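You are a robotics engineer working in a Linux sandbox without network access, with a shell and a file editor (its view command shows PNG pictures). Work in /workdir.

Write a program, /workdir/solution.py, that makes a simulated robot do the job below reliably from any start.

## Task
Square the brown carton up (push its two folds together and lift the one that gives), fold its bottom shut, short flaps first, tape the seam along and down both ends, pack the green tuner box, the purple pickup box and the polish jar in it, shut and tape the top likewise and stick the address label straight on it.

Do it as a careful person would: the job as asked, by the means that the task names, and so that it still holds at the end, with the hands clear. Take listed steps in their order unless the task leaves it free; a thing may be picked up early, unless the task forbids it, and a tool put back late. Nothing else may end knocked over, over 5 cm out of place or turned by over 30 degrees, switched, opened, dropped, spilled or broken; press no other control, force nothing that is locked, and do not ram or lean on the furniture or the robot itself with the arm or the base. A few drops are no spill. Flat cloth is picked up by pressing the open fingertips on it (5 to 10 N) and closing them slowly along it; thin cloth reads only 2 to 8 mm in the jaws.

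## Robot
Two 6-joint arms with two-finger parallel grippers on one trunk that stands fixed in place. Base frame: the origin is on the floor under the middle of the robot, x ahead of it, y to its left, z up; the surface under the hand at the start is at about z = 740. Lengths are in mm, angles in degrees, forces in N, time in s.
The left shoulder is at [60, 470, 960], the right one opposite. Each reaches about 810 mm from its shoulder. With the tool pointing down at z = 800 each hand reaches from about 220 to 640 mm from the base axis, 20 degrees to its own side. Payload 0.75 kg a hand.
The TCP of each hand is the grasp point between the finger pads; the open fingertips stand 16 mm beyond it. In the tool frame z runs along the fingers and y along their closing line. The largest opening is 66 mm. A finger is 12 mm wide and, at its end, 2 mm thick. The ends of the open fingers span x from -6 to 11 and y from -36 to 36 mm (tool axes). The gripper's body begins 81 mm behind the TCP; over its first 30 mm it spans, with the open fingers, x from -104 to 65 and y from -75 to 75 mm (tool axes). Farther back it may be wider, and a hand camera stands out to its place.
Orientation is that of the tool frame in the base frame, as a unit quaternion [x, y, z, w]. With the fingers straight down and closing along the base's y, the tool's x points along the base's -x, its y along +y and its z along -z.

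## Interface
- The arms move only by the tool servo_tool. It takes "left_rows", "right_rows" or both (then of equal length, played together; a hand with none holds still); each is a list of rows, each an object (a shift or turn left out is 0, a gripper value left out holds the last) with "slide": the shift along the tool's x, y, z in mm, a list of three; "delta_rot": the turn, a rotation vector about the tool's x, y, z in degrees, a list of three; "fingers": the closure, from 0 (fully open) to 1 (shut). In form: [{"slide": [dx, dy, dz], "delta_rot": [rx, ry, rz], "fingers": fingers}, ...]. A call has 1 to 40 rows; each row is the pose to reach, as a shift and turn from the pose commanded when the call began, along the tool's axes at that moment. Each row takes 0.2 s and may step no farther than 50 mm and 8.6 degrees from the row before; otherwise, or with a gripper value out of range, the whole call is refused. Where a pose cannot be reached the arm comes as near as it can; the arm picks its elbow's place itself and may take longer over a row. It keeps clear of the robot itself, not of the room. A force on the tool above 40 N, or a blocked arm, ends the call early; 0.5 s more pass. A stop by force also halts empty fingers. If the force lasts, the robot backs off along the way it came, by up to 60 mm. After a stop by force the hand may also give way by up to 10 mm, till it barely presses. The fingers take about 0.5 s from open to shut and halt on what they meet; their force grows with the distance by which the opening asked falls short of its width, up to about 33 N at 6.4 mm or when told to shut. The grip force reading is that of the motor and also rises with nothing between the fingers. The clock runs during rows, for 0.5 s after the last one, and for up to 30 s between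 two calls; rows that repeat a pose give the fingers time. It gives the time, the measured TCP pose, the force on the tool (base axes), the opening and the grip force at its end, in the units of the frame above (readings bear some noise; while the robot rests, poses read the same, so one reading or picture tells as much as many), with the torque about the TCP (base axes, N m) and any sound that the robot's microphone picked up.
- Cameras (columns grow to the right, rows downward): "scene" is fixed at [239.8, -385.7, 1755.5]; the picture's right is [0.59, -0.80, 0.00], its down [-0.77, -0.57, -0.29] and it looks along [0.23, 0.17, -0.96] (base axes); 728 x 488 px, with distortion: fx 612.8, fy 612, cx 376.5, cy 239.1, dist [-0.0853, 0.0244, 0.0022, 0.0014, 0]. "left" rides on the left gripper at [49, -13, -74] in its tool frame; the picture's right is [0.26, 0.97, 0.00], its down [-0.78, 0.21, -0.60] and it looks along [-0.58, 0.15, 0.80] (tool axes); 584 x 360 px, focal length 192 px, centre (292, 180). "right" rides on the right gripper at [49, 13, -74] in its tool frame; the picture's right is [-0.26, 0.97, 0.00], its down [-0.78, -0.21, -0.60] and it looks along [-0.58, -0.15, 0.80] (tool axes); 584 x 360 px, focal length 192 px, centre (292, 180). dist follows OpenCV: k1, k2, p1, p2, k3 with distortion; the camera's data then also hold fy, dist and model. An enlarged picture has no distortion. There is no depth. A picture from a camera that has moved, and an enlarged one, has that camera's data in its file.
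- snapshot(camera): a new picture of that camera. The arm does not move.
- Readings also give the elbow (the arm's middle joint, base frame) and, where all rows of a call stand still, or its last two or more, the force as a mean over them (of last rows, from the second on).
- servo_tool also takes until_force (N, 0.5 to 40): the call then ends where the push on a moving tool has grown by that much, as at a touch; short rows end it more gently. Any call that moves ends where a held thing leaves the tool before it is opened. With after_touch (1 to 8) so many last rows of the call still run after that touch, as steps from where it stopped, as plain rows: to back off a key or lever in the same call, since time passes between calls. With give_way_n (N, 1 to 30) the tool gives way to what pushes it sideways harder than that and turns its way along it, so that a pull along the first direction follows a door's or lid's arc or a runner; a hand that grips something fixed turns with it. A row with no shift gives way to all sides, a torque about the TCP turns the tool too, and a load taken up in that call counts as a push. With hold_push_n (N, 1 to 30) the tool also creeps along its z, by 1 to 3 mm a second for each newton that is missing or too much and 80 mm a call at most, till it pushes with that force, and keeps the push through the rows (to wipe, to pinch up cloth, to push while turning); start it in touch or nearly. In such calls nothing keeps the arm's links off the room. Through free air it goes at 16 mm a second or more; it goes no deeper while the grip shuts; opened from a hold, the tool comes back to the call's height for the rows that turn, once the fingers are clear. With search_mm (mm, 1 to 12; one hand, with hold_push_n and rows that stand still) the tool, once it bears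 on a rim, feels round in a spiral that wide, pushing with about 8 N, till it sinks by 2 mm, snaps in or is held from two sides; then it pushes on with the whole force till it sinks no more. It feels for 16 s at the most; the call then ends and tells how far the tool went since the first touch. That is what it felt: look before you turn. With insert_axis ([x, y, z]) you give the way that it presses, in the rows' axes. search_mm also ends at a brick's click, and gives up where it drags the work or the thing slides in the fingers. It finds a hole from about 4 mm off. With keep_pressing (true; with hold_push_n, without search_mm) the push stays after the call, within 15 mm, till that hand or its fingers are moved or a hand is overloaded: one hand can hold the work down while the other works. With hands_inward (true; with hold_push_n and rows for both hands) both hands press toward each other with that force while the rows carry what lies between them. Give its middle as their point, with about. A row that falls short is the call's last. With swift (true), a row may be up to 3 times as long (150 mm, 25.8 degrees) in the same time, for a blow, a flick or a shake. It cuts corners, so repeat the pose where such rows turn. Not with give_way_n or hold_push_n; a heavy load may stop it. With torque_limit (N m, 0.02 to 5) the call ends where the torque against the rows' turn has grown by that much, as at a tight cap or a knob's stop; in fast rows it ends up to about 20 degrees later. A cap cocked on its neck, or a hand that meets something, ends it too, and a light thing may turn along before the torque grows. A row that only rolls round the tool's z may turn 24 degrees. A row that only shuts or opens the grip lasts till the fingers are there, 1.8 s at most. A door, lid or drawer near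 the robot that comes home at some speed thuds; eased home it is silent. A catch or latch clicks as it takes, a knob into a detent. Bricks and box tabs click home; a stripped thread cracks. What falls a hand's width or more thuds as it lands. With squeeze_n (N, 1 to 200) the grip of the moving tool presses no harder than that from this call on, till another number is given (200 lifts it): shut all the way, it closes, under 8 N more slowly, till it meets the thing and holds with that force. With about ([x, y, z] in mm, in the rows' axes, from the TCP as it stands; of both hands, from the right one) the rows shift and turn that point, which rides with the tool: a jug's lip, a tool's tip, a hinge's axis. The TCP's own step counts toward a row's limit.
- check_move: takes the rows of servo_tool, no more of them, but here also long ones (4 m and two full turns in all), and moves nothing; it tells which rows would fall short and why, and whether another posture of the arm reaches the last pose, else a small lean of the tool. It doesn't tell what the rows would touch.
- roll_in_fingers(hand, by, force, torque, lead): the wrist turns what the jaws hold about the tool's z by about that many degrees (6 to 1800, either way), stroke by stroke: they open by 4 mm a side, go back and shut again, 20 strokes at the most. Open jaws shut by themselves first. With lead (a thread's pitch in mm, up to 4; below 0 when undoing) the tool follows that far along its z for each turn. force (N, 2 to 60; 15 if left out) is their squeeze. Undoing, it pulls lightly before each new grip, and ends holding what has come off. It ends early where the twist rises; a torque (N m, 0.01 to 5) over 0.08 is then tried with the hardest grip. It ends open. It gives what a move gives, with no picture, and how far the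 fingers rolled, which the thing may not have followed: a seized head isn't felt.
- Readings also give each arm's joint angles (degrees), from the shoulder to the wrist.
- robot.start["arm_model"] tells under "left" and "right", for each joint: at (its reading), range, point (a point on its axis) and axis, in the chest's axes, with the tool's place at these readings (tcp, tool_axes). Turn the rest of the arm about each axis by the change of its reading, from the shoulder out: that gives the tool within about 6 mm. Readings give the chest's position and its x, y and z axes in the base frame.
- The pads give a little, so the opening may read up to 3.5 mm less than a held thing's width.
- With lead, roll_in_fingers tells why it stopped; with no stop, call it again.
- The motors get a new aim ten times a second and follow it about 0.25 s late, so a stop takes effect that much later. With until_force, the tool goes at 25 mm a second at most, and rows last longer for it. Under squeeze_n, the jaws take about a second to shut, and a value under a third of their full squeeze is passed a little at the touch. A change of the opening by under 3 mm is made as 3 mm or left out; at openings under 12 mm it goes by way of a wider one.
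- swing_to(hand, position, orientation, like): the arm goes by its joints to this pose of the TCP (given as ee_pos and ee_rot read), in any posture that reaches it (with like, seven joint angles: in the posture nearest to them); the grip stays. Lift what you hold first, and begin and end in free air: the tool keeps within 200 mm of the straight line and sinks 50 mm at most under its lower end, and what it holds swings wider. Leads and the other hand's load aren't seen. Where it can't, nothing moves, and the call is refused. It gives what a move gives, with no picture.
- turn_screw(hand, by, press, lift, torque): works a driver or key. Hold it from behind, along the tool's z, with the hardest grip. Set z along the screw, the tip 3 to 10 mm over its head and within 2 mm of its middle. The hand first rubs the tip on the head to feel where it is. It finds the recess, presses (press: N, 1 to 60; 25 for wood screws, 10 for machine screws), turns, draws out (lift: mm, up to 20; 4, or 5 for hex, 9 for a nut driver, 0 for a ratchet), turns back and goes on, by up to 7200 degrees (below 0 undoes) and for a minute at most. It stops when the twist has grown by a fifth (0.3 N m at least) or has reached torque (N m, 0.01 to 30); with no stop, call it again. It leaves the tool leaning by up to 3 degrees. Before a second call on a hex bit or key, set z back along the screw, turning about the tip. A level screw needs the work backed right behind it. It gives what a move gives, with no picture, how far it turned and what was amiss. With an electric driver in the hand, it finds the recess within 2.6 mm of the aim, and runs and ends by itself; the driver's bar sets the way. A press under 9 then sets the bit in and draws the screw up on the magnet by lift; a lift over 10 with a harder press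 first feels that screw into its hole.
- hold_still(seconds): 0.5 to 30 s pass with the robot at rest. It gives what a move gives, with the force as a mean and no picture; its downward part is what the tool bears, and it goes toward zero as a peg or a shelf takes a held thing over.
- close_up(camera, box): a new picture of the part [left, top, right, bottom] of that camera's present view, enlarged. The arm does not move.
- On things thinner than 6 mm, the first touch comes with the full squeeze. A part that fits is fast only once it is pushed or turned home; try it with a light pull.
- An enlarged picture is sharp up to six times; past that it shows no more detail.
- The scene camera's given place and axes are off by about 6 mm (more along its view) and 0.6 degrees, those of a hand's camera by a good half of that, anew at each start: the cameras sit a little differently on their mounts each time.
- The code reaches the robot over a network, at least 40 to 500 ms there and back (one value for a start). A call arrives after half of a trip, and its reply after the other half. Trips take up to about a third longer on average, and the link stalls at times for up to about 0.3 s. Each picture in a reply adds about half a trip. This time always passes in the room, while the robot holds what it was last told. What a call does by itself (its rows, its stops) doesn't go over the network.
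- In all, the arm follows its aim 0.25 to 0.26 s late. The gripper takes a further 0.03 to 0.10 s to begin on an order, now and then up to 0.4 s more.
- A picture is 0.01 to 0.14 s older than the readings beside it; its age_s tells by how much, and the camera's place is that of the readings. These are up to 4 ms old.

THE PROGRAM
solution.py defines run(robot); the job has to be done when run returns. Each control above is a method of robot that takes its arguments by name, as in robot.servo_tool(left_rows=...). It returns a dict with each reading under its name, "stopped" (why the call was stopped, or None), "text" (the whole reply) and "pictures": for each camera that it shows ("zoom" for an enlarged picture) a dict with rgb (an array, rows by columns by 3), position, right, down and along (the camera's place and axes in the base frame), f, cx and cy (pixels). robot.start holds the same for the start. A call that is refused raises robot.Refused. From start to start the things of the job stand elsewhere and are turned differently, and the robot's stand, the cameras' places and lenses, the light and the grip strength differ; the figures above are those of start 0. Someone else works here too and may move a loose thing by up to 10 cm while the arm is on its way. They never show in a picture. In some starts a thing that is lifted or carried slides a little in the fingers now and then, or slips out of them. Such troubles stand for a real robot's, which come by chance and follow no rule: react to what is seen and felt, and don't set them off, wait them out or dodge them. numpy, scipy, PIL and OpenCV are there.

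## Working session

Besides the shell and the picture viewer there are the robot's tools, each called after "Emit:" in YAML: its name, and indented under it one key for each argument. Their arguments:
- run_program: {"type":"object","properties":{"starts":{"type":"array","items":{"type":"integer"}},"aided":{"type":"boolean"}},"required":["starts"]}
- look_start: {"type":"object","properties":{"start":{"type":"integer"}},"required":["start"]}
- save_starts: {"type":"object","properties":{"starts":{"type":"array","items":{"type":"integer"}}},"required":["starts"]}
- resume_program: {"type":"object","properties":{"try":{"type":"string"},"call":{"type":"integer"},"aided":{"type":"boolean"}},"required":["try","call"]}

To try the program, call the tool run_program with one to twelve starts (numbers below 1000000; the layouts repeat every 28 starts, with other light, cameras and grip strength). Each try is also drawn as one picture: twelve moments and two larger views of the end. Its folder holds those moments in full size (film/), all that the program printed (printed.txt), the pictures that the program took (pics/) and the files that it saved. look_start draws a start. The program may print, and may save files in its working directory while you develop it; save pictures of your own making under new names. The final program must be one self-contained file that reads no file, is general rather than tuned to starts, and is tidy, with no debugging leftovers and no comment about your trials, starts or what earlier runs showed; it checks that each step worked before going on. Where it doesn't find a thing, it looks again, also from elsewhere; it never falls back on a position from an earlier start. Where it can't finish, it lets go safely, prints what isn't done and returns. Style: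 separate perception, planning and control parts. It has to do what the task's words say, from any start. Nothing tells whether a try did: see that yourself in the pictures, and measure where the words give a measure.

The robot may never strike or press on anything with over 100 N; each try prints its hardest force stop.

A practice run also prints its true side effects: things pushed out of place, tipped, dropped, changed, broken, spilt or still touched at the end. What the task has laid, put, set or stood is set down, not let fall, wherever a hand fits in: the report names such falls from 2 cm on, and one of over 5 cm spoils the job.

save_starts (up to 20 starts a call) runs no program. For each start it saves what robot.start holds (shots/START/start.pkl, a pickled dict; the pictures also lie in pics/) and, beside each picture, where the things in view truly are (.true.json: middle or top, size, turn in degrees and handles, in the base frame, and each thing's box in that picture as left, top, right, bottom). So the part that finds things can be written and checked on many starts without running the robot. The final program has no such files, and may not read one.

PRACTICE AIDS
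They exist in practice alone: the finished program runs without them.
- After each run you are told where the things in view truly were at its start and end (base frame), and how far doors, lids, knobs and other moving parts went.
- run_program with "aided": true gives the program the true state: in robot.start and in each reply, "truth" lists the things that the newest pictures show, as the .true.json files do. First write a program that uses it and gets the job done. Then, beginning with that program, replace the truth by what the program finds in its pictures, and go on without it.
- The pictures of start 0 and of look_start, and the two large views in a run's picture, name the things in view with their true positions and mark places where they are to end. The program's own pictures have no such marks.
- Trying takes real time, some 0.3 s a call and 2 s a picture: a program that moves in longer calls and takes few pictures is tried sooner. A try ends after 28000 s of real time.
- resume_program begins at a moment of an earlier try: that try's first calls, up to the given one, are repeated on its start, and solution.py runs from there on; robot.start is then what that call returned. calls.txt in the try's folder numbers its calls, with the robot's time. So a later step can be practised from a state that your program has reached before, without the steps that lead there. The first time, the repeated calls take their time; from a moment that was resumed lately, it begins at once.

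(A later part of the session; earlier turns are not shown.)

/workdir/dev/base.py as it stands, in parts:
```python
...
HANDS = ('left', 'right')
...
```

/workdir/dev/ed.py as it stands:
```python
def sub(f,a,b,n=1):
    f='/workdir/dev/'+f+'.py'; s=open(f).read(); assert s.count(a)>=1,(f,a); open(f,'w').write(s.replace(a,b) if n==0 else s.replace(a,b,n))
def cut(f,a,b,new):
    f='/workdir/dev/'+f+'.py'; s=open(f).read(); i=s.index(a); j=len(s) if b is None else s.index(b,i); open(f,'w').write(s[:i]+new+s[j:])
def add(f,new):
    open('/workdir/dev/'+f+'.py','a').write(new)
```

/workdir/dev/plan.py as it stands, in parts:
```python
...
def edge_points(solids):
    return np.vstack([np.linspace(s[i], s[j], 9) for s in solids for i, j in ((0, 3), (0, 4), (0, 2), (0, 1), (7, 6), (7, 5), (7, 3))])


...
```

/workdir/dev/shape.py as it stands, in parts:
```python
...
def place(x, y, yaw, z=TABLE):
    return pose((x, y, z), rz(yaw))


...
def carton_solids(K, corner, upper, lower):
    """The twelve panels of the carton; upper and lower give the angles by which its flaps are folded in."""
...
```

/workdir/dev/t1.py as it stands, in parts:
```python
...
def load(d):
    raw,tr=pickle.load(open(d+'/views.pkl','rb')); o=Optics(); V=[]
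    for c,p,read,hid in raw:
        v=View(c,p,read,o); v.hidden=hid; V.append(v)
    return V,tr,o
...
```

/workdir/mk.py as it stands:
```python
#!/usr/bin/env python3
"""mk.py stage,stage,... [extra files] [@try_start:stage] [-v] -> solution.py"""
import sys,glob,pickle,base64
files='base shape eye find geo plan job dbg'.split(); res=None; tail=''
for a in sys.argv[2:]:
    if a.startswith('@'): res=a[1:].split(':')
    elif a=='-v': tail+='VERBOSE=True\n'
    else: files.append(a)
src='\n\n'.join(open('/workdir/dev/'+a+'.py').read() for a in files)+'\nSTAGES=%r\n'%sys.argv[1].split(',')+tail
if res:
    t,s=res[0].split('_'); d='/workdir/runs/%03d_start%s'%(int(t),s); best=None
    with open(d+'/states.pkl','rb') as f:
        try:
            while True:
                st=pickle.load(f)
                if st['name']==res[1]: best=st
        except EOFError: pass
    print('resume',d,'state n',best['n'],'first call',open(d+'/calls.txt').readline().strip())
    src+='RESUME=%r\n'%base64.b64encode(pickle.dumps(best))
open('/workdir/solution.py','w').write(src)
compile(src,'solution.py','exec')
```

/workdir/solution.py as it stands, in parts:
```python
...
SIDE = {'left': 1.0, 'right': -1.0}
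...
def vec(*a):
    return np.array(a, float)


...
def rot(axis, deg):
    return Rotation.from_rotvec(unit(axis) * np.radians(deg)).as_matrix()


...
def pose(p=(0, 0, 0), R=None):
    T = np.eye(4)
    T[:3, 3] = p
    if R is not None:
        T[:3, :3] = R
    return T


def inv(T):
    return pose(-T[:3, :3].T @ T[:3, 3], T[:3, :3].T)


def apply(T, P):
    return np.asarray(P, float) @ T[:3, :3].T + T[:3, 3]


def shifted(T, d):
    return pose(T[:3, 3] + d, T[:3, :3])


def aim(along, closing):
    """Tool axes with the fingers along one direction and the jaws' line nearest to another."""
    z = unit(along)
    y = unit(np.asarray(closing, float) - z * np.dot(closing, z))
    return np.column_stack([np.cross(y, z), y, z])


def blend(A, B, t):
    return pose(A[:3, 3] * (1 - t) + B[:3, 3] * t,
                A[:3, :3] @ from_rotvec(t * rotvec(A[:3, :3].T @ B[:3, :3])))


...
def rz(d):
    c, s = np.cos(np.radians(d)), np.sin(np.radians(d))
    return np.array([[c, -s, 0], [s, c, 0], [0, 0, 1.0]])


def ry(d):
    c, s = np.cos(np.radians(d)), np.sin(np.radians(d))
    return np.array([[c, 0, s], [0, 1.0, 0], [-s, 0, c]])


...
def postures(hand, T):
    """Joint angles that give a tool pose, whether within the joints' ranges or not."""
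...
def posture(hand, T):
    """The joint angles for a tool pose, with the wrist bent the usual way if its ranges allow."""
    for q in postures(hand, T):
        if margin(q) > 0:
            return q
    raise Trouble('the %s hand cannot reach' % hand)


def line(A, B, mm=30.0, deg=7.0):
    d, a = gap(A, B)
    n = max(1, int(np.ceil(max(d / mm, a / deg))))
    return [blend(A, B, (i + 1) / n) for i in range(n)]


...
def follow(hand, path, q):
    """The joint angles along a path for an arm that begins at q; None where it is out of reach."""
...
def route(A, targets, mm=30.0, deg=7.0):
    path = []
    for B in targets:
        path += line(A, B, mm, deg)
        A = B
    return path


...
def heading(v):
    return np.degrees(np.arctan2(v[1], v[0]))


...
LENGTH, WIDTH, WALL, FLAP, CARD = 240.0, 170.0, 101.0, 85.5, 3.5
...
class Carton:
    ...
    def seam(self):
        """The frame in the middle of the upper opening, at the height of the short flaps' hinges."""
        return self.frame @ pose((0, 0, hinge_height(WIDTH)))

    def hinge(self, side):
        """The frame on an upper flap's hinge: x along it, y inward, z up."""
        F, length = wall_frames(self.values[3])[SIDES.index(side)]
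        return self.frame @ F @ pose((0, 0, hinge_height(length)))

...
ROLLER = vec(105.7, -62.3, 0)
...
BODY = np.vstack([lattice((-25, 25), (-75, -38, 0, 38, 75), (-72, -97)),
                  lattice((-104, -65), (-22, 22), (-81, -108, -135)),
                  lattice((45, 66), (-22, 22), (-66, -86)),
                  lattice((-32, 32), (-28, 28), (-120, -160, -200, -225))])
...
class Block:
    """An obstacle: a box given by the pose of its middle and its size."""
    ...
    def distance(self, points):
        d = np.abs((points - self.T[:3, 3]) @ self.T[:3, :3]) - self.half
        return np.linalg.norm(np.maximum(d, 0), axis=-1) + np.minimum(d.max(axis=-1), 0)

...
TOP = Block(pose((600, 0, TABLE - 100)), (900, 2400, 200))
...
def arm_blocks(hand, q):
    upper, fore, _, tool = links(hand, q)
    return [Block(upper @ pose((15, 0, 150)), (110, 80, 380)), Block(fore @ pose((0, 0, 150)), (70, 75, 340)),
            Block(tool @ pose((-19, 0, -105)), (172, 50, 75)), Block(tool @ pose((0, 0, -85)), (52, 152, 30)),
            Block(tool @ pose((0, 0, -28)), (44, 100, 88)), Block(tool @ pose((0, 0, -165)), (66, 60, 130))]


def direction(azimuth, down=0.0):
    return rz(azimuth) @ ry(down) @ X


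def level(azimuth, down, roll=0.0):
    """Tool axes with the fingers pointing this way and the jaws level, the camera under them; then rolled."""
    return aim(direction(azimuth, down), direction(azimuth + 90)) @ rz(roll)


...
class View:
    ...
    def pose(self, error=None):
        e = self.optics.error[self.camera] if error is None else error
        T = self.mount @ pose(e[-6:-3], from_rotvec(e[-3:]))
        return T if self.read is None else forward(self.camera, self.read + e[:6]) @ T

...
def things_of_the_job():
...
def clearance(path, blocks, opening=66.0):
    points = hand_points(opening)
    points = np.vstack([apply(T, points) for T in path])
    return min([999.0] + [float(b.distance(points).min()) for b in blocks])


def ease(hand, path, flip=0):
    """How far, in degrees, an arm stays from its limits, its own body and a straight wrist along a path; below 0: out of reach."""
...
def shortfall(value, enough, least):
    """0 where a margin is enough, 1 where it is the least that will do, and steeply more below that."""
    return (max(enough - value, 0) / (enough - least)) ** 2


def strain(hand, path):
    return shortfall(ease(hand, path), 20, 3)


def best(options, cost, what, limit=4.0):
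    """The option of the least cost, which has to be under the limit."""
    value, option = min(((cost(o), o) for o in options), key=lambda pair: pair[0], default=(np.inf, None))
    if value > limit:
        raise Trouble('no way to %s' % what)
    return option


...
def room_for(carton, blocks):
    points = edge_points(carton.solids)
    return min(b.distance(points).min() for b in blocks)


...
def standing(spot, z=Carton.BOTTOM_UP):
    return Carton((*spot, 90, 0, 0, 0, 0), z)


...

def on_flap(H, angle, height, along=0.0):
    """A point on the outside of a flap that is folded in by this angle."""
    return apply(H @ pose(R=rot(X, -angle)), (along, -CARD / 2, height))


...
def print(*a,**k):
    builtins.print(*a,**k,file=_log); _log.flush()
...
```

```bash
cd /workdir; for r in $(grep -l "low(" runs/0[34]*/solution.py | xargs -n1 dirname); do echo -n "$r "; done; echo; for r in 040 041 042 043; do echo "## $r"; sed -n '/^def run(robot)/,/^RESUME/p' runs/${r}_*/solution.py | grep -v RESUME | cut -c1-300 | head -20; done
```

```text
runs/030_start4 runs/031_start4 runs/032_start4 runs/033_start4 runs/034_start4 runs/035_start4 runs/036_start4 runs/037_start4 runs/038_start4 runs/039_start4 runs/040_start4 runs/041_start4 runs/042_start4 runs/043_start4 runs/044_start4 runs/045_start4 runs/046_start4 runs/047_start4 runs/048_start4 runs/049_start18 runs/049_start26 runs/049_start4 runs/049_start9 
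## 040
def run(robot):
    rig=start(robot); r=snap(rig); U=seam_truth(r); H,_=flap_truth(r,'back bottom'); k=np.sign(H[:3,0]@U[:3,0])
    S=lambda b,r=-8,**o: low(H,k,b,r,**o)
    travel(rig,'right',right_pose(U,-87,28,110),FIX4+[carton_block(U)],1); rig.move('right',right_pose(U,-87,28,35)); rig.move('right',right_pose(U,-87,28,-14),mm=10); show(rig,'pin','right')
    travel(rig,'left',S(0,105),FIX4+[carton_block(U)],0.3); rig.trim('left')
    rig.move('left',S(0,40),mm=15); rig.grip('left',1-18/66); rig.move('left',S(0),mm=8,push=-3*Z); rig.grip('left',1); show(rig,'down','left'); snap(rig)
    rig.play({'left':[S(b) for b in np.linspace(0,42,9)[1:]]},loose=True); show(rig,'b42','left'); r=snap(rig)
    H2,a=flap_truth(r,'back bottom'); a=a if a>20 else 40
    _,e,c,g,top=fold_plan('right',H2,96,[standing(flap_truth(r,'front bottom')[0],240)],(-k*65,)); print(e,c,g,top)
    rig.move('right',right_pose(U,-87,28,20),right_pose(U,-100,28,110)); snap(rig)
    travel(rig,'right',fold_pose(H2,a,a,3.5,g,110),FIX4+[carton_block(U,75)],0.4); rig.move('right',fold_pose(H2,a,a,3.5,g),mm=12); rig.grip('right',1); show(rig,'over')
    rig.grip('left',0.7,loose=True); rig.move('left',rig.goal('left')@pose((0,0,-110)),mm=15,push=0*Z,loose=True); show(rig,'out'); snap(rig)
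    A,B=fold_paths(H2,g,top,92)
    rig.play({'right':[fold_pose(H2,x,x,3.5,g) for x in np.linspace(a,top,3)[1:]]+B},{'right':[1,1,1,0.77,0.66,0.545]},loose=True)
    rig.move('right',fold_pose(H2,92,0,0,g,52),fingers=1,push=-12*Z,loose=True); show(rig,'flat','right'); r=snap(rig); U=seam_truth(r)
    H,_=flap_truth(r,'front bottom'); k=np.sign(H[:3,0]@U[:3,0]); T=low(H,k,0,62,x=85); f=int(T[:3,1]@H[:3,1]<0); g=(k*85,f,max((-45,45),key=lambda t:fold_pose(H,0,0,3,(0,f,t))[:3,2]@T[:3,2]))
    A,B=fold_paths(H,g,48,92)
    travel(rig,'left',shifted(A[0],(0,0,45)),FIX4+[carton_block(U)],0.3); rig.move('left',A[0],mm=12); rig.grip('left',1)
    rig.play({'left':A[1:]},loose=True); show(rig,'top','left'); snap(rig)
    rig.play({'left':B},{'left':[1,0.77,0.66,0.545]},loose=True); show(rig,'end','left'); r=snap(rig); U=seam_truth(r)
## 041
def run(robot):
    rig=start(robot); r=snap(rig); U=seam_truth(r); H,_=flap_truth(r,'back bottom'); k=np.sign(H[:3,0]@U[:3,0])
    H2,a=flap_truth(r,'back bottom'); a=a if a>20 else 40
    _,e,c,g,top=fold_plan('right',H2,96,[standing(flap_truth(r,'front bottom')[0],240)],(-k*65,-k*85),(58,54,50),a,(-45,-30,0,30,45)); print(e,c,g,top)
    rig.move('right',right_pose(U,-87,28,20),right_pose(U,-100,28,110)); snap(rig)
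    travel(rig,'right',fold_pose(H2,a,a,3.5,g,110),FIX4+[carton_block(U,75)],0.4); rig.move('right',fold_pose(H2,a,a,3.5,g),mm=12); rig.grip('right',1); show(rig,'over')
    rig.grip('left',0.7,loose=True); rig.move('left',rig.goal('left')@pose((0,0,-110)),mm=15,push=0*Z,loose=True); show(rig,'out'); snap(rig)
    A,B=fold_paths(H2,g,top,92)
    rig.play({'right':[fold_pose(H2,x,x,3.5,g) for x in np.linspace(a,top,3)[1:]]+B},{'right':[1,1,1,0.77,0.66,0.545]},loose=True)
    rig.move('right',fold_pose(H2,92,0,0,g,52),fingers=1,push=-12*Z,loose=True); show(rig,'flat','right'); r=snap(rig); U=seam_truth(r)
    H,_=flap_truth(r,'front bottom'); k=np.sign(H[:3,0]@U[:3,0]); T=low(H,k,0,62,x=85); f=int(T[:3,1]@H[:3,1]<0); g=(k*85,f,max((-45,45),key=lambda t:fold_pose(H,0,0,3,(0,f,t))[:3,2]@T[:3,2]))
    A,B=fold_paths(H,g,48,92)
    travel(rig,'left',shifted(A[0],(0,0,45)),FIX4+[carton_block(U)],0.3); rig.move('left',A[0],mm=12); rig.grip('left',1)
    rig.play({'left':A[1:]},loose=True); show(rig,'top','left'); snap(rig)
    rig.play({'left':B},{'left':[1,0.77,0.66,0.545]},loose=True); show(rig,'end','left'); r=snap(rig); U=seam_truth(r)
    rig.move('left',left_pose(U,85,0,10),fingers=0,push=-8*Z,loose=True); rig.move('left',left_pose(U,85,0,9),push=-14*Z)
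    rig.move('right',shifted(rig.goal('right'),(0,0,90)),push=0*Z); show(rig,'hold','left'); snap(rig)


## 042
def run(robot):
    rig=start(robot); U=seam_truth(snap(rig)); MEMO['gun']=1
    rig.move('left',left_pose(U,85,0,75),left_pose(U,15,0,75),push=0*Z); rig.move('left',left_pose(U,15,0,9),mm=10,push=-14*Z); show(rig,'hold','left')
    g=pose(vec(464,-541,769)+rz(10)@vec(36,8,0),rz(10)); T=g@GTd(30); G=GTd(36); print(postures("right",T)[0])
    travel(rig,'right',shifted(T,(0,0,90)),FIX4+[carton_block(U,8)],0.2); rig.move('right',T,mm=12); rig.grip('right',1,squeeze_n=200)
    arm=rig.arm['right']; arm.load=[(3,apply(inv(G),(-15,-8,0)),-3.5*Z)]; arm.point=apply(inv(G),ROLLER)
    rig.move('right',shifted(T,(0,0,120)),mm=15); show(rig,'lifted','right'); r=snap(rig,'right'); U=seam_truth(snap(rig)); MEMO['U']=U
    x,z,_=track(-192,25); travel(rig,'right',gun_at(U,x,z,-15)@G,FIX4+[carton_block(U,8)],held=apply(inv(G),GUNPTS)); rig.trim('right'); roller_at(rig,U,G,'before'); snap(rig,'right')
    roll(rig,U,G,[-192]*2,-15,0,12); roll(rig,U,G,[-192]*5,-15,[0,2,4,6,6]); roller_at(rig,U,G,'pressed'); zoom_at(rig,apply(U,(-130,0,-20)),110)
    roll(rig,U,G,np.linspace(-192,-143,8),-15,6); roller_at(rig,U,G,'edge'); zoom_at(rig,apply(U,(-130,0,-20)),110)
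    roll(rig,U,G,np.r_[np.linspace(-143,-123,7),np.linspace(-115,-70,6)],np.linspace(-15,0,13),8); roller_at(rig,U,G,'top'); zoom_at(rig,apply(U,(-130,0,-20)),110); snap(rig,'right')
    for s,phi in ((0,20),(120,55),(192,60),(192,40)): print(s,I(postures('right',gun_at(U,*track(s)[:2],phi)@G)[0]) if postures('right',gun_at(U,*track(s)[:2],phi)@G) else None)


## 043
def run(robot):
    rig=start(robot); U=MEMO['U']; G=GTd(29.5); arm=rig.arm['right']; arm.load=[(3,apply(inv(G),(-15,-8,0)),-3.0*Z)]; arm.point=apply(inv(G),ROLLER); arm.bias[:]=0
    rig.move('right',gun_at(U,-165,45,0)@G,gun_at(U,-105,40,12)@G); rig.trim('right'); roller_at(rig,U,G,'above')
    for phi,f in ((12,18),(-22,10),(-40,10)):
        rig.move('right',gun_at(U,-100,33,phi)@G); roll(rig,U,G,[-100]*6,phi,np.linspace(0,f,6)); rig.take(robot.hold_still(seconds=2)); roller_at(rig,U,G,'pressed'); zoom_at(rig,apply(U,(-90,0,10)),70)
        roll(rig,U,G,np.linspace(-100,-55,8),np.linspace(phi,max(phi,-15),8),f); roller_at(rig,U,G,'rolled'); zoom_at(rig,apply(U,(-90,0,10)),70)
        roll(rig,U,G,[-55]*2,max(phi,-15),0,15)
```

```bash
cd /workdir; for r in 029 030 031 032; do echo "## $r"; grep -o -E "^\[[a-z0-9 ]*\] t=[0-9]*|wall [0-9]+" runs/${r}_*/log.txt | tr '\n' ' ' | cut -c1-700; echo; done; sed -n '/^def run(robot)/,/^RESUME/p' runs/030_*/solution.py | grep -v RESUME | cut -c1-220 | head -14; grep -h -E "th (16|30|60|90|1[0-9][0-9])\]" runs/029*/log.txt runs/030*/log.txt | cut -c1-150
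```

```text
## 029
[met] t=68 wall 2 [k 8] t=71 wall 2 [k 12] t=73 wall 6 [k 16] t=74 wall 7 [k 20] t=75 wall 7 [k 25] t=76 wall 7 [th 16] t=78 wall 12 [th 30] t=81 wall 24 [th 60] t=85 wall 57 [th 90] t=89 wall 91 wall 91 

## 030
[90] t=80 wall 92 [th 115] t=87 wall 116 [th 137] t=90 wall 135 [th 88] t=93 wall 90 wall 76 [gripped] t=104 [phi 30] t=107 wall 90 [phi 60] t=110 wall 88 

## 031
[slid] t=84 wall 87 [th 115] t=90 wall 114 [th 131] t=93 wall 132 [th 131] t=96 wall 131 [th 131] t=99 wall 131 [th 92] t=102 wall 92 wall 83 [gripped] t=113 [phi 30] t=116 wall 90 [phi 60] t=119 wall 88 [phi 90] t=122 wall 76 [off] t=126 wall 76 

## 032
wall 77 

def run(robot):
    rig=start(robot); F=pose((446,-103.5,740))
    rig.play({'right':[notch(F,x,np.interp(x,(8,20,90),(12,7,4)),np.interp(x,(8,60,90),(0,0,-3))) for x in np.arange(10,91,2.5)]}); show(rig,'90'); snap(rig)
    L=rig.goal('left'); rig.move('left',shifted(L,(0,25,40)),shifted(L,(-20,130,170)),mm=15)
    for a,b in ((90,115),(115,137),(137,88)):
        rig.play({'right':[notch(F,x,4,-3 if b>a else 2) for x in np.linspace(a,b,10)[1:]]}); show(rig,'th %d'%b,'right'); snap(rig)
    rig.move('right',shifted(rig.goal('right'),(0,-10,70)),mm=12); r=snap(rig); C=carton_truth(r)
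    F=pose((*C[:2,3],740),rz(np.degrees(np.arctan2(C[1,2],C[0,2])))); W=pose((410,-170,740),rz(28))
    e,g=best_stand(F,W); print(e,g); P=stand_path(F,W,g); T=P[0]
    rig.swing('right',posture('right',shifted(T,(0,0,130)))); rig.move('right',T,fingers=0.3); rig.move('right',P[1],mm=12); rig.grip('right',1); show(rig,'gripped','right')
    for a in (0,30,60):
        rig.play({'right':[stand_pose(F,W,p,g) for p in np.arange(a+3,a+31,3)]}); show(rig,'phi %d'%(a+30),'right'); carton_truth(snap(rig))
    rig.grip('right',0.3); rig.move('right',*P[-2:],mm=12); show(rig,'off','right'); U=upright(carton_truth(snap(rig)))
    for h in HANDS:
[th 16] t=78 | L 410,17,740 lag -9,-1,-9 rot 1,1,-1 F -3,11,13 w 0 | R 421,-354,798 lag -1,8,2 rot 1,0,0 F 1,-7,-8 w 66
[th 30] t=81 | L 409,17,740 lag -9,-1,-9 rot 1,1,-1 F -3,10,13 w 0 | R 421,-343,827 lag -1,11,1 rot 1,0,1 F -2,-11,-6 w 66
[th 60] t=85 | L 410,17,740 lag -9,-2,-9 rot 1,1,-1 F -3,12,11 w 0 | R 427,-281,899 lag -6,11,-12 rot 0,2,1 F -7,-13,8 w 66
[th 90] t=89 | L 410,17,740 lag -9,-1,-9 rot 1,1,-1 F -3,10,11 w 0 | R 426,-189,928 lag -5,-3,-25 rot -2,3,1 F -12,-8,21 w 65
[th 115] t=87 | R 421,-117,911 lag 0,0,-4 rot 0,0,0 F -10,-10,2 w 66
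[th 137] t=90 | R 425,-76,881 lag -4,10,-12 rot 0,0,1 F -20,-29,16 w 66
```

```bash
cd /workdir; for r in 033 034 035 036 037; do echo "## $r"; cut -c1-150 runs/${r}_*/log.txt | head -12; done
```

```text
## 033
     ~ C 341,-205,876 y-49.0 t90; wall 77; Blrfb -1,0,0,0
     seam 418,-164,923 yaw 40
[there] t=132 | R 517,-283,976 lag 1,1,-2 rot 0,0,0 F -19,-5,-5 w 40
[there] t=139 | L 317,-44,976 lag 1,-2,-2 rot 0,0,0 F -5,10,-3 w 40
[a 10] t=142 | L 340,-73,983 lag 2,-1,0 rot 0,0,0 F -8,15,-4 w 40 | R 496,-257,982 lag -1,2,1 rot 0,0,0 F 23,5,5 w 40
     ~ C 345,-219,876 y-37.0 t90; wall 77; Blrfb 2,3,0,0; Tlrfb 0,0,1,0
     seam 411,-163,923 yaw 52
[a 50] t=144 | L 366,-105,966 lag 2,0,-3 rot 0,0,0 F -10,18,-3 w 40 | R 469,-226,965 lag 0,2,1 rot 0,0,0 F 20,7,3 w 40
     ~ C 342,-229,876 y3.0 t90; wall 40; Blrfb 2,3,-1,-1
     seam 404,-168,923 yaw -87
[a 90] t=147 | L 376,-119,939 lag 2,1,-10 rot 1,0,0 F -1,2,4 w 40 | R 459,-213,929 lag -1,2,-2 rot 0,0,0 F 2,0,4 w 40
     ~ C 347,-222,876 y13.0 t90; wall 29; Blrfb 1,2,-1,-1
## 034
     ~ C 447,-160,742 y-91.0 t0; wall 83
     carton 446,-170,828 ex 1,100,3 ez 100,-1,0
10.52942908661231 (1, 50, 5)
[gripped] t=116 | R 356,-48,879 lag 0,0,-2 rot 0,0,0 F -3,-11,5 w 2
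[phi] t=121 | R 267,-113,1008 lag 1,1,2 rot 0,0,0 F -6,-10,-6 w 2
     ~ C 264,-250,859 y-59.0 t60; wall 87; Blrfb -1,0,0,0; Tlrfb 0,0,1,0
     carton 331,-214,902 ex -51,86,2 ez 42,27,-87
[phi] t=125 | R 385,-51,973 lag 1,1,-2 rot 0,0,0 F -18,-21,-9 w 2
     ~ C 326,-218,880 y-59.0 t90; wall 86; Tlrfb 0,0,1,0
     carton 403,-177,879 ex -50,86,2 ez -1,2,-100
[off] t=129 | R 392,-45,1023 lag 1,-1,1 rot 0,0,0 F 11,15,4 w 46
[a 20] t=136 | R 453,-233,990 lag -1,2,-1 rot 0,0,0 F 2,-1,6 w 66
## 035
     ~ C 325,-216,876 y-59.0 t90; wall 86; Tlrfb 0,0,1,0
     carton 402,-176,876 ex -49,87,0 ez 0,0,-100
     seam 402,-176,923 yaw 30
right bottom 30.131138314698163 0 -12
[pinched] t=137 | R 454,-287,987 lag 1,0,-2 rot 0,0,0 F -1,0,2 w 2
[a 15] t=139 | R 446,-274,986 lag 1,1,-2 rot 0,0,0 F -6,-6,2 w 2
[0.5, -0.41, 0.14]
     ~ C 324,-216,876 y-59.0 t90; gun 464,-541,769 y10.0 t0; wall 85; Blrfb 0,13,0,0; Tlrfb 0,0,1,0
     seam 402,-178,923 yaw 30
[a 50] t=142 | R 431,-244,966 lag 1,0,-3 rot 0,0,0 F -10,-12,0 w 2
[0.47, 0.05, 0.31]
     ~ C 324,-216,876 y-59.0 t90; gun 464,-541,769 y10.0 t0; wall 85; Blrfb 0,48,0,-1; Tlrfb 0,0,1,0
## 036
     ~ C 325,-216,876 y-59.0 t90; wall 86
right bottom 31.51489690408971 8.42933891954765 (-10, 0, 0) 48
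[top] t=139 | R 434,-247,967 lag 1,2,-2 rot 0,0,0 F -9,-12,0 w 2
     ~ C 324,-216,877 y-59.0 t90; wall 86; Blrfb 0,46,0,0; Tlrfb -,0,1,0
[end] t=143 | R 425,-225,899 lag 1,-2,-5 rot -1,0,0 F 2,4,11 w 30
     ~ C 329,-213,876 y-61.0 t90; wall 87; Blrfb 0,117,0,-1; Tlrfb -,0,0,1
     ~ C 327,-214,876 y-61.0 t90; wall 87; Blrfb 0,61,0,-1
left bottom 25.703140497235708 9.044177567861071 (0, 1, 0) 48
[top] t=155 | R 367,-109,967 lag 0,-1,-3 rot 0,0,0 F 2,2,5 w 2
     ~ C 329,-214,877 y-62.0 t90; wall 87; Blrfb 45,61,0,-1
[end] t=159 | R 377,-128,898 lag -1,2,-4 rot 0,1,0 F 4,2,9 w 30
     ~ C 329,-216,876 y-62.0 t90; wall 87; Blrfb 119,60,-1,-1; Tlrfb 0,-,0,1
## 037
     ~ C 328,-217,876 y-62.0 t90; wall 87; Blrfb 62,60,-1,-1
[down] t=167 | R 360,-88,896 lag -2,-3,-10 rot -1,1,0 F 3,5,13 w 66
     ~ C 329,-215,876 y-62.0 t90; wall 87; Blrfb 118,60,-1,0; Tlrfb 0,-,0,1
[shut] t=170 | R 356,-75,896 lag -6,1,-11 rot -1,1,1 F -7,-13,5 w 47
     ~ C 318,-201,882 y-66.0 t90; wall 88; Blrfb 125,60,-1,0; Tlrfb 0,-,0,3
     ~ C 319,-211,876 y-65.0 t90; wall 87; Blrfb 71,60,-1,0
     ~ C 319,-211,876 y-65.0 t90; wall 87; Blrfb 71,60,-1,0
[down] t=180 | R 445,-269,894 lag -3,1,-9 rot -1,1,0 F 4,2,13 w 66
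     ~ C 321,-209,876 y-65.0 t90; wall 87; Blrfb 71,120,-1,1; Tlrfb -,0,0,1
     ~ C 319,-218,876 y-66.0 t90; wall 87; Blrfb 71,77,-1,0
[shut] t=198 | R 452,-283,892 lag -3,-3,-7 rot -1,1,-1 F 7,5,8 w 47
     ~ C 323,-227,883 y-64.0 t90; wall 87; Blrfb 71,129,-1,1; Tlrfb -,0,0,1
```

```bash
cd /workdir; grep -n "load" runs/047_start4/solution.py runs/045_start4/solution.py | cut -c1-220 | head -8; cut -c1-170 runs/047_start4/log.txt | head -24; grep -h -i -E "tape|heard" runs/047_start4/printed.txt | head; python3 - <<'E'
import json,glob
f=sorted(glob.glob('/workdir/runs/047_start4/pics/*.true.json'))
print(len(f))
for t in json.load(open(f[-1]))['things'] if f else []:
    if 'tape' in t['name'] or 'label' in t['name']: print(t)
E
```

```text
runs/047_start4/solution.py:162:def torques(hand, q, loads):
runs/047_start4/solution.py:169:    for link, point, force in loads:
runs/047_start4/solution.py:193:        self.push, self.point, self.load = np.zeros(3), vec(0, 0, 16), []
runs/047_start4/solution.py:219:        effort = torques(self.hand, q, [(3, self.point, push)] + self.load) / STIFFNESS
runs/047_start4/solution.py:337:        """In free air: takes what the arm still lags, as under a load, into its later orders."""
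runs/047_start4/solution.py:545:        st=pickle.loads(base64.b64decode(RESUME))
runs/047_start4/solution.py:722:    rig=start(robot); U=MEMO['U']; G=GTd(29.5); arm=rig.arm['right']; arm.load=[(3,apply(inv(G),(-15,-8,0)),-3.0*Z)]; arm.point=apply(inv(G),ROLLER); arm.bias[:]=0
runs/045_start4/solution.py:162:def torques(hand, q, loads):
[pressed] t=254 roller -127,2,-32 phi -26 lag -3,-1,5 F -6,-1,-14 w 22  heard: rip
     ~ C 356,-200,876 y-67.0 t90; gun 532,-387,993 y113.0 t90; wall 88; Blrfb 89,89,90,89
[up] t=256 roller -126,2,-16 phi -26 lag -3,0,4 F -5,-1,-14 w 22  heard: rip
     ~ C 356,-200,876 y-67.0 t90; gun 533,-387,1008 y113.0 t90; wall 88; Blrfb 89,89,90,89
[up] t=258 roller -125,1,-3 phi -26 lag -4,1,5 F -5,-1,-13 w 22  heard: rip
     ~ C 356,-200,876 y-67.0 t90; gun 534,-385,1021 y112.0 t91; wall 88; Blrfb 89,89,90,89
[up] t=259 roller -120,-1,19 phi -25 lag -4,1,0 F -5,0,-11 w 22 
     ~ C 356,-200,876 y-67.0 t90; gun 531,-378,1045 y112.0 t90; wall 88; Blrfb 89,89,90,89
[corner] t=261 roller -113,0,30 phi -19 lag -7,2,2 F -3,-3,-11 w 22 
     ~ C 356,-200,876 y-67.0 t90; gun 524,-362,1068 y111.0 t90; wall 88; Blrfb 89,89,90,89
[over] t=263 roller -84,6,20 phi -13 lag -5,-3,5 F -5,-10,9 w 22  heard: rip
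     ~ C 356,-200,876 y-67.0 t90; gun 503,-325,1065 y112.0 t90; wall 88; Blrfb 89,89,90,90
[top] t=266 roller -28,8,18 phi -15 lag -3,-5,4 F -5,-10,11 w 22  heard: rip, rip
     ~ C 356,-200,876 y-67.0 t90; gun 480,-276,1061 y113.0 t90; wall 88; Blrfb 89,89,90,90
[top] t=275 roller 121,10,14 phi -15 lag -1,-4,9 F -6,6,3 w 22  heard: rip, rip, rip
     ~ C 353,-192,882 y-67.0 t90; gun 420,-138,1056 y116.0 t88; wall 88; Blrfb 90,90,90,90
0
```

```bash
cd /workdir; python3 - <<'E'
exec(open('/workdir/dev/ed.py').read())
cut('plan','def on_flap',None,'''def fingertip_pose(P, R, toward):
    """The tool pose that has at P that edge of the fingertips which meets first when they move in a direction."""
    return pose(np.asarray(P, float) - R @ vec(5 + 6 * np.clip(4 * R[:, 0] @ toward, -1, 1), 0, 16), R)


def reaching(U, point, way, toward=-Z):
    """A hand with its fingertips at a point of the frame U; way gives the fingers' azimuth, their slope and their roll."""
    return U @ fingertip_pose(point, level(*way), toward)


def on_flap(H, angle, height, along=0.0):
    """A point on the outside of a flap that is folded in by this angle."""
    return apply(H @ pose(R=rot(X, -angle)), (along, -CARD / 2, height))


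def flap_pose(H, grasp, angle, turn, opening=CARD, height=62.0):
    """A hand astride a flap, the outer fingertip on it; grasp gives the place along the hinge, the lean along it and the roll."""
    along, lean, roll = grasp
    turned = H[:3, :3] @ rot(X, -turn)
    return fingertip_pose(on_flap(H, angle, height, along) + opening / 2 * turned[:, 1],
                          turned @ rot(Y, lean) @ aim(-Z, Y) @ rz(roll), -turned[:, 2])


def fold_stages(pinched, end):
    """Rows of flap angle, hand's turn, opening and height that go on from a pinch: the jaws open, and one finger pushes."""
    opening = [(pinched + 2, pinched, 0, 62), (pinched + 5, pinched - 2, 15, 61), (pinched + 9, pinched - 5, 23, 60)]
    return opening + [(a, np.interp(a, (pinched + 13, 85), (pinched - 9, 0)), 30, 58) for a in np.linspace(pinched + 13, end, 9)]


def flap_block(carton, side, angle=0.0):
    return Block(carton.hinge(side) @ pose(R=rot(X, -angle)) @ pose((0, 0, FLAP / 2)), (LENGTH - 3, CARD, FLAP))


def short_fold_cost(carton, side, grasp, blocks):
    H = carton.hinge(side)
    path = [flap_pose(H, grasp, 0, 0, height=107)] + [flap_pose(H, grasp, a, a) for a in (0, 16, 32, 48)]
    path += [flap_pose(H, grasp, *row) for row in fold_stages(48, SHORT_FOLD)[3::2]]
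    return (strain('right', path) + shortfall(clearance(path[3:], [flap_block(carton, s) for s in ('front', 'back')], 30), 10, 3)
            + shortfall(clearance(path, blocks, 30), 30, 10) + abs(grasp[1]) / 60)


SHORT_FOLD = 104.0
SHORT_GRASPS = [(along, lean, roll) for along in (-20, -10, 0, 10, 20) for lean in (-15, 0, 15) for roll in (0, 180)]
BACK_GRASPS = [(88, lean, 180) for lean in (45, 50)]
HALF_SHUT = 42.0
SURFACE = 5.75
HOLDING = (180, 45, 0)


def back_flap_path(carton, grasp):
    """The left hand goes down the back flap till its inner finger has pushed the short flap in, and bends the back flap over that."""
    H = carton.hinge('back')
    return [flap_pose(H, grasp, a, a, height=h) for a, h in ((0, 105), (0, 35), (0, -12), (HALF_SHUT / 2, -12), (HALF_SHUT, -12), (HALF_SHUT, 62))]


def back_flap_cost(carton, grasp, blocks):
    path = back_flap_path(carton, grasp) + [reaching(carton.seam, (15, 0, SURFACE), HOLDING)]
    return strain('left', path) + shortfall(clearance(path, blocks + [TOP], 30), 25, 6) + (grasp[1] - 45) / 20


def pin_path(carton, pin):
    """The right hand's shut fingers push the right short flap down."""
    return [reaching(carton.seam, (*pin[:2], z), pin[2:]) for z in (110, 40, -14)]


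def plan_pin(carton, blocks):
    flaps = [flap_block(carton, 'front'), flap_block(carton, 'back'), flap_block(carton, 'back', HALF_SHUT)]

    def cost(pin):
        path = pin_path(carton, pin)
        return (strain('right', path) + shortfall(clearance(line(path[0], path[2], 25), flaps, 0), 14, 3)
                + shortfall(clearance(path, blocks, 0), 30, 10) + (-87 - pin[0]) / 40 + abs(pin[3] - 55) / 50)

    return best([(x, y, azimuth, down, roll) for x in (-87, -95) for y in (20, 30) for azimuth in (-20, -10, 0, 10)
                 for down in (42, 48, 55) for roll in (0, 180)], cost, 'hold the short flap down')


def front_push(carton, way, angle):
    """The right hand's shut fingers on the outside of the front flap."""
    H = carton.hinge('front')
    return fingertip_pose(on_flap(H, angle, np.interp(angle, (0, 90), (66, 54)), 55), carton.seam[:3, :3] @ level(*way),
                          H[:3, :3] @ rot(X, -angle) @ Y)


def plan_front_push(carton, grasp, blocks):
    left = [b for T in back_flap_path(carton, grasp)[-2:] + [reaching(carton.seam, (15, 0, SURFACE), HOLDING)]
            for b in arm_blocks('left', posture('left', T))[2:]]

    def cost(way):
        path = [front_push(carton, way, a) for a in (-20, 0, 30, 60, 90)]
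        return (strain('right', [shifted(path[0], 60 * Z)] + path) + shortfall(clearance(path, left + blocks, 0), 25, 8)
                + shortfall(flap_block(carton, 'front').distance(apply(path[1], BODY)).min(), 12, 3) + abs(way[0] + 60) / 100 + abs(way[1] - 60) / 50)

    return best([(azimuth, down, roll) for azimuth in (-90, -75, -60, -45) for down in (45, 52, 60) for roll in (0, 180)], cost, 'fold the front flap')


GUN_GRASP = pose((-80, -22.5, -3), ry(-29.5) @ np.diag([1.0, -1, -1]))

# The roller's way by the seam, in rows of x, z, the handle's lean, and the push along x and z.
TAPE_UP = [(-160, -60, -25, 0, 0), (-140, -60, -25, 0, 0), (-133, -52, -25, 0, 0), (-131, -28, -25, 5, 2), (-131, 0, -25, 5, 3),
           (-131, 14, -22, 4, 4), (-131, 26, -15, 3, 4), (-115, 26, -10, 3, 0), (-100, 19, -10, 3, -8), (-40, 16, -12, 3, -10)]
TAPE_ALONG = [(10, 16, -12, 3, -10), (60, 16, -12, 3, -10), (108, 16, -10, 3, -10), (122, 16, -4, 3, -8)]


def tape_off(slope):
    """The roller goes round the last edge and draws a tail out at this slope; then the handle leans back, so that the blade cuts."""
    def row(angle, length, lean, pull):
        c, s = np.cos(np.radians(angle)), np.sin(np.radians(angle))
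        return 123.5 + length * c + 12 * s, SURFACE - length * s + 12 * c, lean, pull * c, -pull * s

    return ([row(slope / 2, 0, slope / 2 - 14, 3), row(slope, 4, slope - 24, 3), row(slope, 66, slope - 24, 3)],
            [row(slope, 68, slope - 36, 3), row(slope, 72, slope - 48, 3), row(slope, 80, slope - 56, 3)])


def gun_pose(U, x, z, lean, y=0.0):
    """The tool pose that has the gun's roller at a point by the seam, its handle leaning toward the left end."""
    down = -(ry(lean) @ Z)
    R = np.column_stack([down, np.cross(Y, down), Y])
    return U @ pose(vec(x, y, z) - R @ ROLLER, R) @ GUN_GRASP


def gun_path(U, rows):
    return [gun_pose(U, *row[:3]) for row in rows]


def gun_strain(path):
    """With the gun's weight in the hand, the elbow has to stay well bent."""
    qs = follow('right', path, postures('right', path[0])[0]) if ease('right', path) > 0 else None
    return 99.0 if qs is None else strain('right', path) + shortfall(qs[:, 2].min(), 62, 45)


def tape_cost(carton, slope):
    return gun_strain(gun_path(carton.seam, TAPE_UP[::3] + TAPE_ALONG[1::2] + sum(tape_off(slope), []))) + (60 - slope) / 40


SLOPES = (30, 40, 50, 60)


def plan_steadying(carton, slope, blocks):
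    """Where the left hand presses on the back flap while the gun goes by."""
    path = gun_path(carton.seam, TAPE_ALONG + sum(tape_off(slope), []))
    path = route(path[0], path[1:], 20, 10)
    gun = [Block(T @ inv(GUN_GRASP) @ pose(middle), size) for T in path for size, middle in (((108, 108, 58), (0, 0, 0)), ((70, 60, 58), (85, -46, 0)))]

    def cost(option):
        T = reaching(carton.seam, (option[0], -68, SURFACE), option[1:])
        return (strain('left', [shifted(T, 40 * Z), T]) + shortfall(clearance([T], gun, 0), 20, 8) + shortfall(clearance([T], blocks, 0), 25, 8)
                + option[0] / 200 + (50 - option[2]) / 80)

    x, *way = best([(x, azimuth, down, roll) for x in (30, 55, 80) for azimuth in (130, 140, 150) for down in (30, 40, 50) for roll in (0,)],
                   cost, 'steady the carton')
    return (x, -68, SURFACE), way


def wipe_path(U, down):
    """The left hand's fingertips come down on the tape's loose tail and smooth it on to the end wall."""
    return [reaching(U, (x, 0, z), (180, down, 0), -X) for x, z in ((140, 55), (129, 16), (123, -4), (122, -25), (122, -66), (150, -66))]


def wipe_cost(carton, down, blocks):
    path = wipe_path(carton.seam, down)
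    return strain('left', path) + shortfall(clearance(path, blocks + [TOP], 20), 20, 6) + abs(down - 25) / 50


WIPES = (15, 25, 35, 45)


def plan_work(z, blocks, near):
    """The place where both hands can fold and tape the standing carton."""
    def cost(spot):
        carton = standing(spot, z)
        total = shortfall(room_for(carton, blocks), 40, 12) + shortfall(spot[0], 410, 380) + np.hypot(*np.subtract(spot[:2], near)) / 600
        for part in (lambda: min(back_flap_cost(carton, grasp, blocks) for grasp in BACK_GRASPS), lambda: min(tape_cost(carton, s) for s in SLOPES),
                     lambda: min(wipe_cost(carton, down, blocks) for down in WIPES)):
            total += part() if total < 12 else 0
        return total

    spot = best([(x, y, turn) for x in (380, 400, 420, 440) for y in range(-220, -90, 20) for turn in (30, 37, 44, 51, 58)], cost, 'find room to work', 12)
    print('plan work', spot, '%.1f' % cost(spot))
    return spot


GRIP_HEIGHT = 15.0


def carrying(M, hand, slope, roll):
    """A hand's open fingertips on an end wall; M is the carton's frame, and the hands slope down toward its bottom."""
    inward = -SIDE[hand] * X
    R = level(heading(inward), slope, roll)
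    edge = 6 * np.clip(4 * R[:, 0] @ inward, -1, 1) * level(heading(inward), 0, roll)[:, 0]
    return M @ fingertip_pose(-123.5 * inward + GRIP_HEIGHT * Z + edge, R, inward)


def turning_over(start, middle, end, sense):
    """The carton's frames, and the hands' share of their first and last slope, as it is lifted, rolled over and set down."""
    def up(T, z):
        return pose((*T[:2, 3], z), T[:3, :3])

    flipped = [T @ pose(R=rot(X, 180)) for T in (start, middle)]
    high = middle[2, 3]
    rows = [(T, -1, 0) for T in [flipped[0]] + line(flipped[0], up(flipped[0], high + 20), 12)]
    rows += [(blend(rows[-1][0], flipped[1], t), min(0, 2 * t - 2), 0) for t in np.linspace(0, 1, 21)[1:]]
    rows += [(middle @ pose((0, 0, GRIP_HEIGHT)) @ pose(R=rot(X, sense * a)) @ pose((0, 0, -GRIP_HEIGHT)), 0, 0) for a in np.linspace(180, 0, 31)[1:]]
    rows += [(blend(middle, up(end, high - 50), t), 0, min(1, 2 * t)) for t in np.linspace(0, 1, 21)[1:]]
    return rows + [(T, 0, 1) for T in line(rows[-1][0], end, 10)]
''')
E
cat > dev/t9.py <<'E'
import os,sys; os.chdir('/workdir/tmp')
exec(open('/workdir/solution.py').read())
from builtins import print
np.set_printoptions(precision=0,suppress=True)
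LAY=pickle.load(open('layouts.pkl','rb'))
def blocks_of(L):
    T=things_of_the_job(); out=[]
    for k in ('tape gun','label feeder','leaflet'): T[k].values=np.array(LAY[L][k],float); out+=T[k].blocks
    return out
def tr(f,*a):
    try: return f(*a)
    except Trouble as e: return 'NO '+str(e)
exec(sys.argv[1])
E
./mk.py survey; python3 dev/t9.py "
for L in (4,18,19,12,20,15):
  for z in (Carton.BOTTOM_UP,Carton.TOP_UP):
    B=blocks_of(L); t=time.time(); w=tr(plan_work,z,B,(400,-170))
    if isinstance(w,str): print(L,w); continue
    c=standing(w,z); g=best(BACK_GRASPS,lambda g:back_flap_cost(c,g,B),'',99); s=best(SLOPES,lambda s:tape_cost(c,s),'',99)
    print(L,w,'%.0fs'%(time.time()-t),'back %.1f'%back_flap_cost(c,g,B),g[1],'slope',s,'%.1f'%tape_cost(c,s),'short',['%.1f'%min(short_fold_cost(c,k,o,B) for o in SHORT_GRASPS) for k in ('left','right')],tr(plan_pin,c,B),tr(plan_front_push,c,g,B),tr(plan_steadying,c,s,B))
"
```

```text
plan work (440, -160, 44) 0.4
4 (440, -160, 44) 4s back 0.1 45 slope 60 0.2 short ['0.0', '0.0'] (-87, 30, -10, 55, 0) (-60, 60, 180) ((55, -68, 5.75), [130, 40, 0])
plan work (440, -160, 51) 2.1
4 (440, -160, 51) 3s back 0.4 45 slope 60 1.0 short ['0.0', '0.0'] (-87, 30, -10, 55, 0) (-60, 60, 180) ((30, -68, 5.75), [130, 40, 0])
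plan work (380, -180, 51) 3.1
18 (380, -180, 51) 3s back 0.2 45 slope 50 0.9 short ['0.0', '0.0'] (-87, 30, -10, 55, 0) (-60, 60, 180) ((30, -68, 5.75), [130, 40, 0])
plan work (400, -200, 37) 4.3
18 (400, -200, 37) 3s back 0.7 45 slope 60 0.6 short ['0.0', '0.0'] (-87, 30, 0, 55, 0) (-60, 60, 180) ((80, -68, 5.75), [130, 40, 0])
plan work (420, -160, 44) 1.1
19 (420, -160, 44) 4s back 0.0 45 slope 60 0.5 short ['0.0', '0.0'] (-87, 30, -20, 55, 0) (-60, 60, 180) ((30, -68, 5.75), [130, 40, 0])
plan work (420, -180, 37) 2.5
19 (420, -180, 37) 3s back 0.8 45 slope 60 0.7 short ['0.0', '0.6'] (-87, 30, -10, 55, 0) (-60, 60, 180) ((80, -68, 5.75), [130, 40, 0])
plan work (440, -160, 44) 0.4
12 (440, -160, 44) 4s back 0.1 45 slope 60 0.2 short ['0.0', '0.0'] (-87, 30, -10, 55, 0) (-60, 60, 180) ((55, -68, 5.75), [130, 40, 0])
plan work (440, -160, 51) 2.1
12 (440, -160, 51) 3s back 0.4 45 slope 60 1.0 short ['0.0', '0.0'] (-87, 30, -10, 55, 0) (-60, 60, 180) ((30, -68, 5.75), [130, 40, 0])
plan work (440, -160, 44) 0.4
20 (440, -160, 44) 4s back 0.1 45 slope 60 0.2 short ['0.0', '0.0'] (-87, 30, -10, 55, 0) (-60, 60, 180) ((55, -68, 5.75), [130, 40, 0])
plan work (440, -160, 51) 2.1
20 (440, -160, 51) 3s back 0.4 45 slope 60 1.0 short ['0.0', '0.2'] (-87, 30, -10, 55, 0) (-60, 60, 180) ((30, -68, 5.75), [130, 40, 0])
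plan work (440, -160, 44) 0.4
15 (440, -160, 44) 3s back 0.1 45 slope 60 0.2 short ['0.0', '0.0'] (-87, 30, -10, 55, 0) (-60, 60, 180) ((55, -68, 5.75), [130, 40, 0])
plan work (440, -160, 51) 2.1
15 (440, -160, 51) 3s back 0.4 45 slope 60 1.0 short ['0.0', '0.1'] (-87, 30, -20, 55, 0) (-60, 60, 180) ((30, -68, 5.75), [130, 40, 0])
```

```bash
cd /workdir; python3 - <<'E'
exec(open('/workdir/dev/ed.py').read())
cut('plan','GRIP_HEIGHT = 15.0',None,'''BALANCE = pose((0, 0, 15))


def carrying(M, hand, slope, roll):
    """A hand's open fingertips on an end wall; M is the carton's balance point, with z toward its open top."""
    inward = -SIDE[hand] * X
    R = level(heading(inward), slope, roll)
    edge = 6 * np.clip(4 * R[:, 0] @ inward, -1, 1) * level(heading(inward), 0, roll)[:, 0]
    return M @ fingertip_pose(edge - 123.5 * inward, R, inward)


def turning_over(start, middle, end, sense):
    """The carton's balance point as it is lifted, rolled over and set down, with the hands' shares of their first and last slope."""
    lifted, turned = shifted(start, 36 * Z), middle @ pose(R=rot(X, 180))
    rows = [(T, -1, 0) for T in [start] + line(start, lifted, 9.1)]
    rows += [(blend(lifted, turned, t), t - 1, 0) for t in np.linspace(0, 1, 21)[1:]]
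    rows += [(middle @ pose(R=rot(X, sense * a)), 0, 0) for a in np.linspace(180, 0, 33)[1:]]
    rows += [(blend(middle, shifted(end, 40 * Z), t), 0, t) for t in np.linspace(0, 1, 21)[1:]]
    return rows + [(shifted(end, z * Z), 0, 1) for z in (28, 17, 8, 0)]


def carrying_path(rows, hand, first, last, roll):
    return [carrying(M, hand, a * first + b * last, roll) for M, a, b in rows]


def plan_turning(start, end, blocks):
    """Where and which way round the carton is rolled over, and each hand's first slope, last slope and roll."""
    outline = apply(inv(BALANCE), edge_points(carton_solids(pose(), 90, [0] * 4, [90] * 4)))
    body = [Block(inv(BALANCE) @ pose((0, 0, 41.5)), (247, 177, 190))]

    def hand_cost(rows, hand, grasp):
        path = carrying_path(rows, hand, *grasp)
        own = min(body[0].distance(apply(inv(rows[i][0]) @ path[i], BODY)).min() for i in (0, -1))
        return (strain(hand, [shifted(path[0], 50 * Z)] + path) + shortfall(clearance(path, blocks + [TOP]), 25, 8) + shortfall(own, 20, 8)
                + (grasp[0] + grasp[1]) / 200)

    plans = {}
    for spot in [(x, y, turn) for x in (360, 410) for y in (-150, -80) for turn in (5, 25)]:
        for sense in (1, -1):
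            middle = place(spot[0], spot[1], spot[2] + 90, 935)
            rows = turning_over(start, middle, end, sense)[::4]
            total, grasps = shortfall(min(b.distance(apply(M, outline)).min() for b in blocks for M, _, _ in rows[2:-2]), 25, 8), {}
            for hand in HANDS if total < 8 else ():
                costs = {g: hand_cost(rows, hand, g) for g in [(a, b, roll) for a in (25, 45) for b in (25, 45) for roll in (0, 180)]}
                grasps[hand] = min(costs, key=costs.get)
                total += costs[grasps[hand]]
            plans[total] = middle, sense, grasps
    print('plan turn %.1f' % min(plans), plans[min(plans)][0][:2, 3], '%.0f' % (heading(plans[min(plans)][0][:, 0]) - 90), *plans[min(plans)][1:])
    return plans[best(plans, float, 'turn the carton over', 12)]
''')
E
./mk.py survey; python3 dev/t9.py "
for L,a,b in ((4,(440,-160,44),(440,-160,51)),(18,(380,-180,51),(400,-200,37)),(19,(420,-160,44),(420,-180,37)),(20,(440,-160,44),(440,-160,51)),(12,(440,-160,44),(440,-160,51))):
    B=blocks_of(L); t=time.time(); r=tr(plan_turning,standing(a).frame@pose(R=rot(X,180))@BALANCE,standing(b,Carton.TOP_UP).frame@BALANCE,B); print(L,'%.0fs'%(time.time()-t),r if isinstance(r,str) else '')
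    if L==4:
        rows=turning_over(standing(a).frame@pose(R=rot(X,180))@BALANCE,r[0],standing(b,Carton.TOP_UP).frame@BALANCE,r[1])[::8]
        for h in HANDS: P=carrying_path(rows,h,*r[2][h]); print(follow(h,P,postures(h,P[0])[0]))
"
```

```text
plan turn 58.0 [ 410. -150.] 5 -1 {'left': (45, 25, 0), 'right': (25, 45, 0)}
4 1s NO no way to turn the carton overTraceback (most recent call last):
  File "/workdir/dev/t9.py", line 13, in <module>
    exec(sys.argv[1])
    ~~~~^^^^^^^^^^^^^
  File "<string>", line 5, in <module>
  File "<string>", line 1345, in turning_over
numpy._core._exceptions._UFuncNoLoopError: ufunc 'matmul' did not contain a loop with signature matching types (dtype('<U1'), dtype('float64')) -> None
```

```bash
cd /workdir; python3 dev/t9.py "
a,b=(440,-160,44),(440,-160,51); S=standing(a).frame@pose(R=rot(X,180))@BALANCE; E=standing(b,Carton.TOP_UP).frame@BALANCE
for sense in (1,-1):
  rows=turning_over(S,place(410,-100,95,935),E,sense); rows=[rows[i] for i in (0,14,24,40,56,66,80)]
  for h in HANDS:
   for roll in (0,180):
    P=carrying_path(rows,h,45,35,roll); Pf=carrying_path(turning_over(S,place(410,-100,95,935),E,sense),h,45,35,roll)
    q=follow(h,Pf,postures(h,Pf[0])[0]); print(sense,h,roll,None if q is None else ' | '.join(I(q[i,2:]) for i in (0,14,24,40,56,66,80)),'%.0f'%clearance(Pf,[PLATFORM]))
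"
```

```text
1 left 0 91,-49,20,-118 | 113,-27,-26,-160 | 110,-55,-67,-151 | 109,-56,-67,120 | 110,-55,-67,30 | 115,-10,-35,7 | 91,83,-26,-62 42
1 left 180 88,-45,21,57 | 112,-29,-24,22 | 110,-55,-67,30 | 111,-55,-67,-61 | 110,-55,-67,-151 | 116,-10,-37,-174 | 92,80,-27,122 3
1 right 0 None 188
1 right 180 None 158
-1 left 0 91,-49,20,-118 | 113,-27,-26,-160 | 110,-55,-67,-151 | 111,-55,-67,-61 | 110,-55,-67,30 | 115,-10,-35,7 | 91,83,-26,-62 42
-1 left 180 88,-45,21,57 | 112,-29,-24,22 | 110,-55,-67,30 | 109,-56,-67,120 | 110,-55,-67,-151 | 116,-10,-37,-174 | 92,80,-27,122 3
-1 right 0 None 158
-1 right 180 None 188
```

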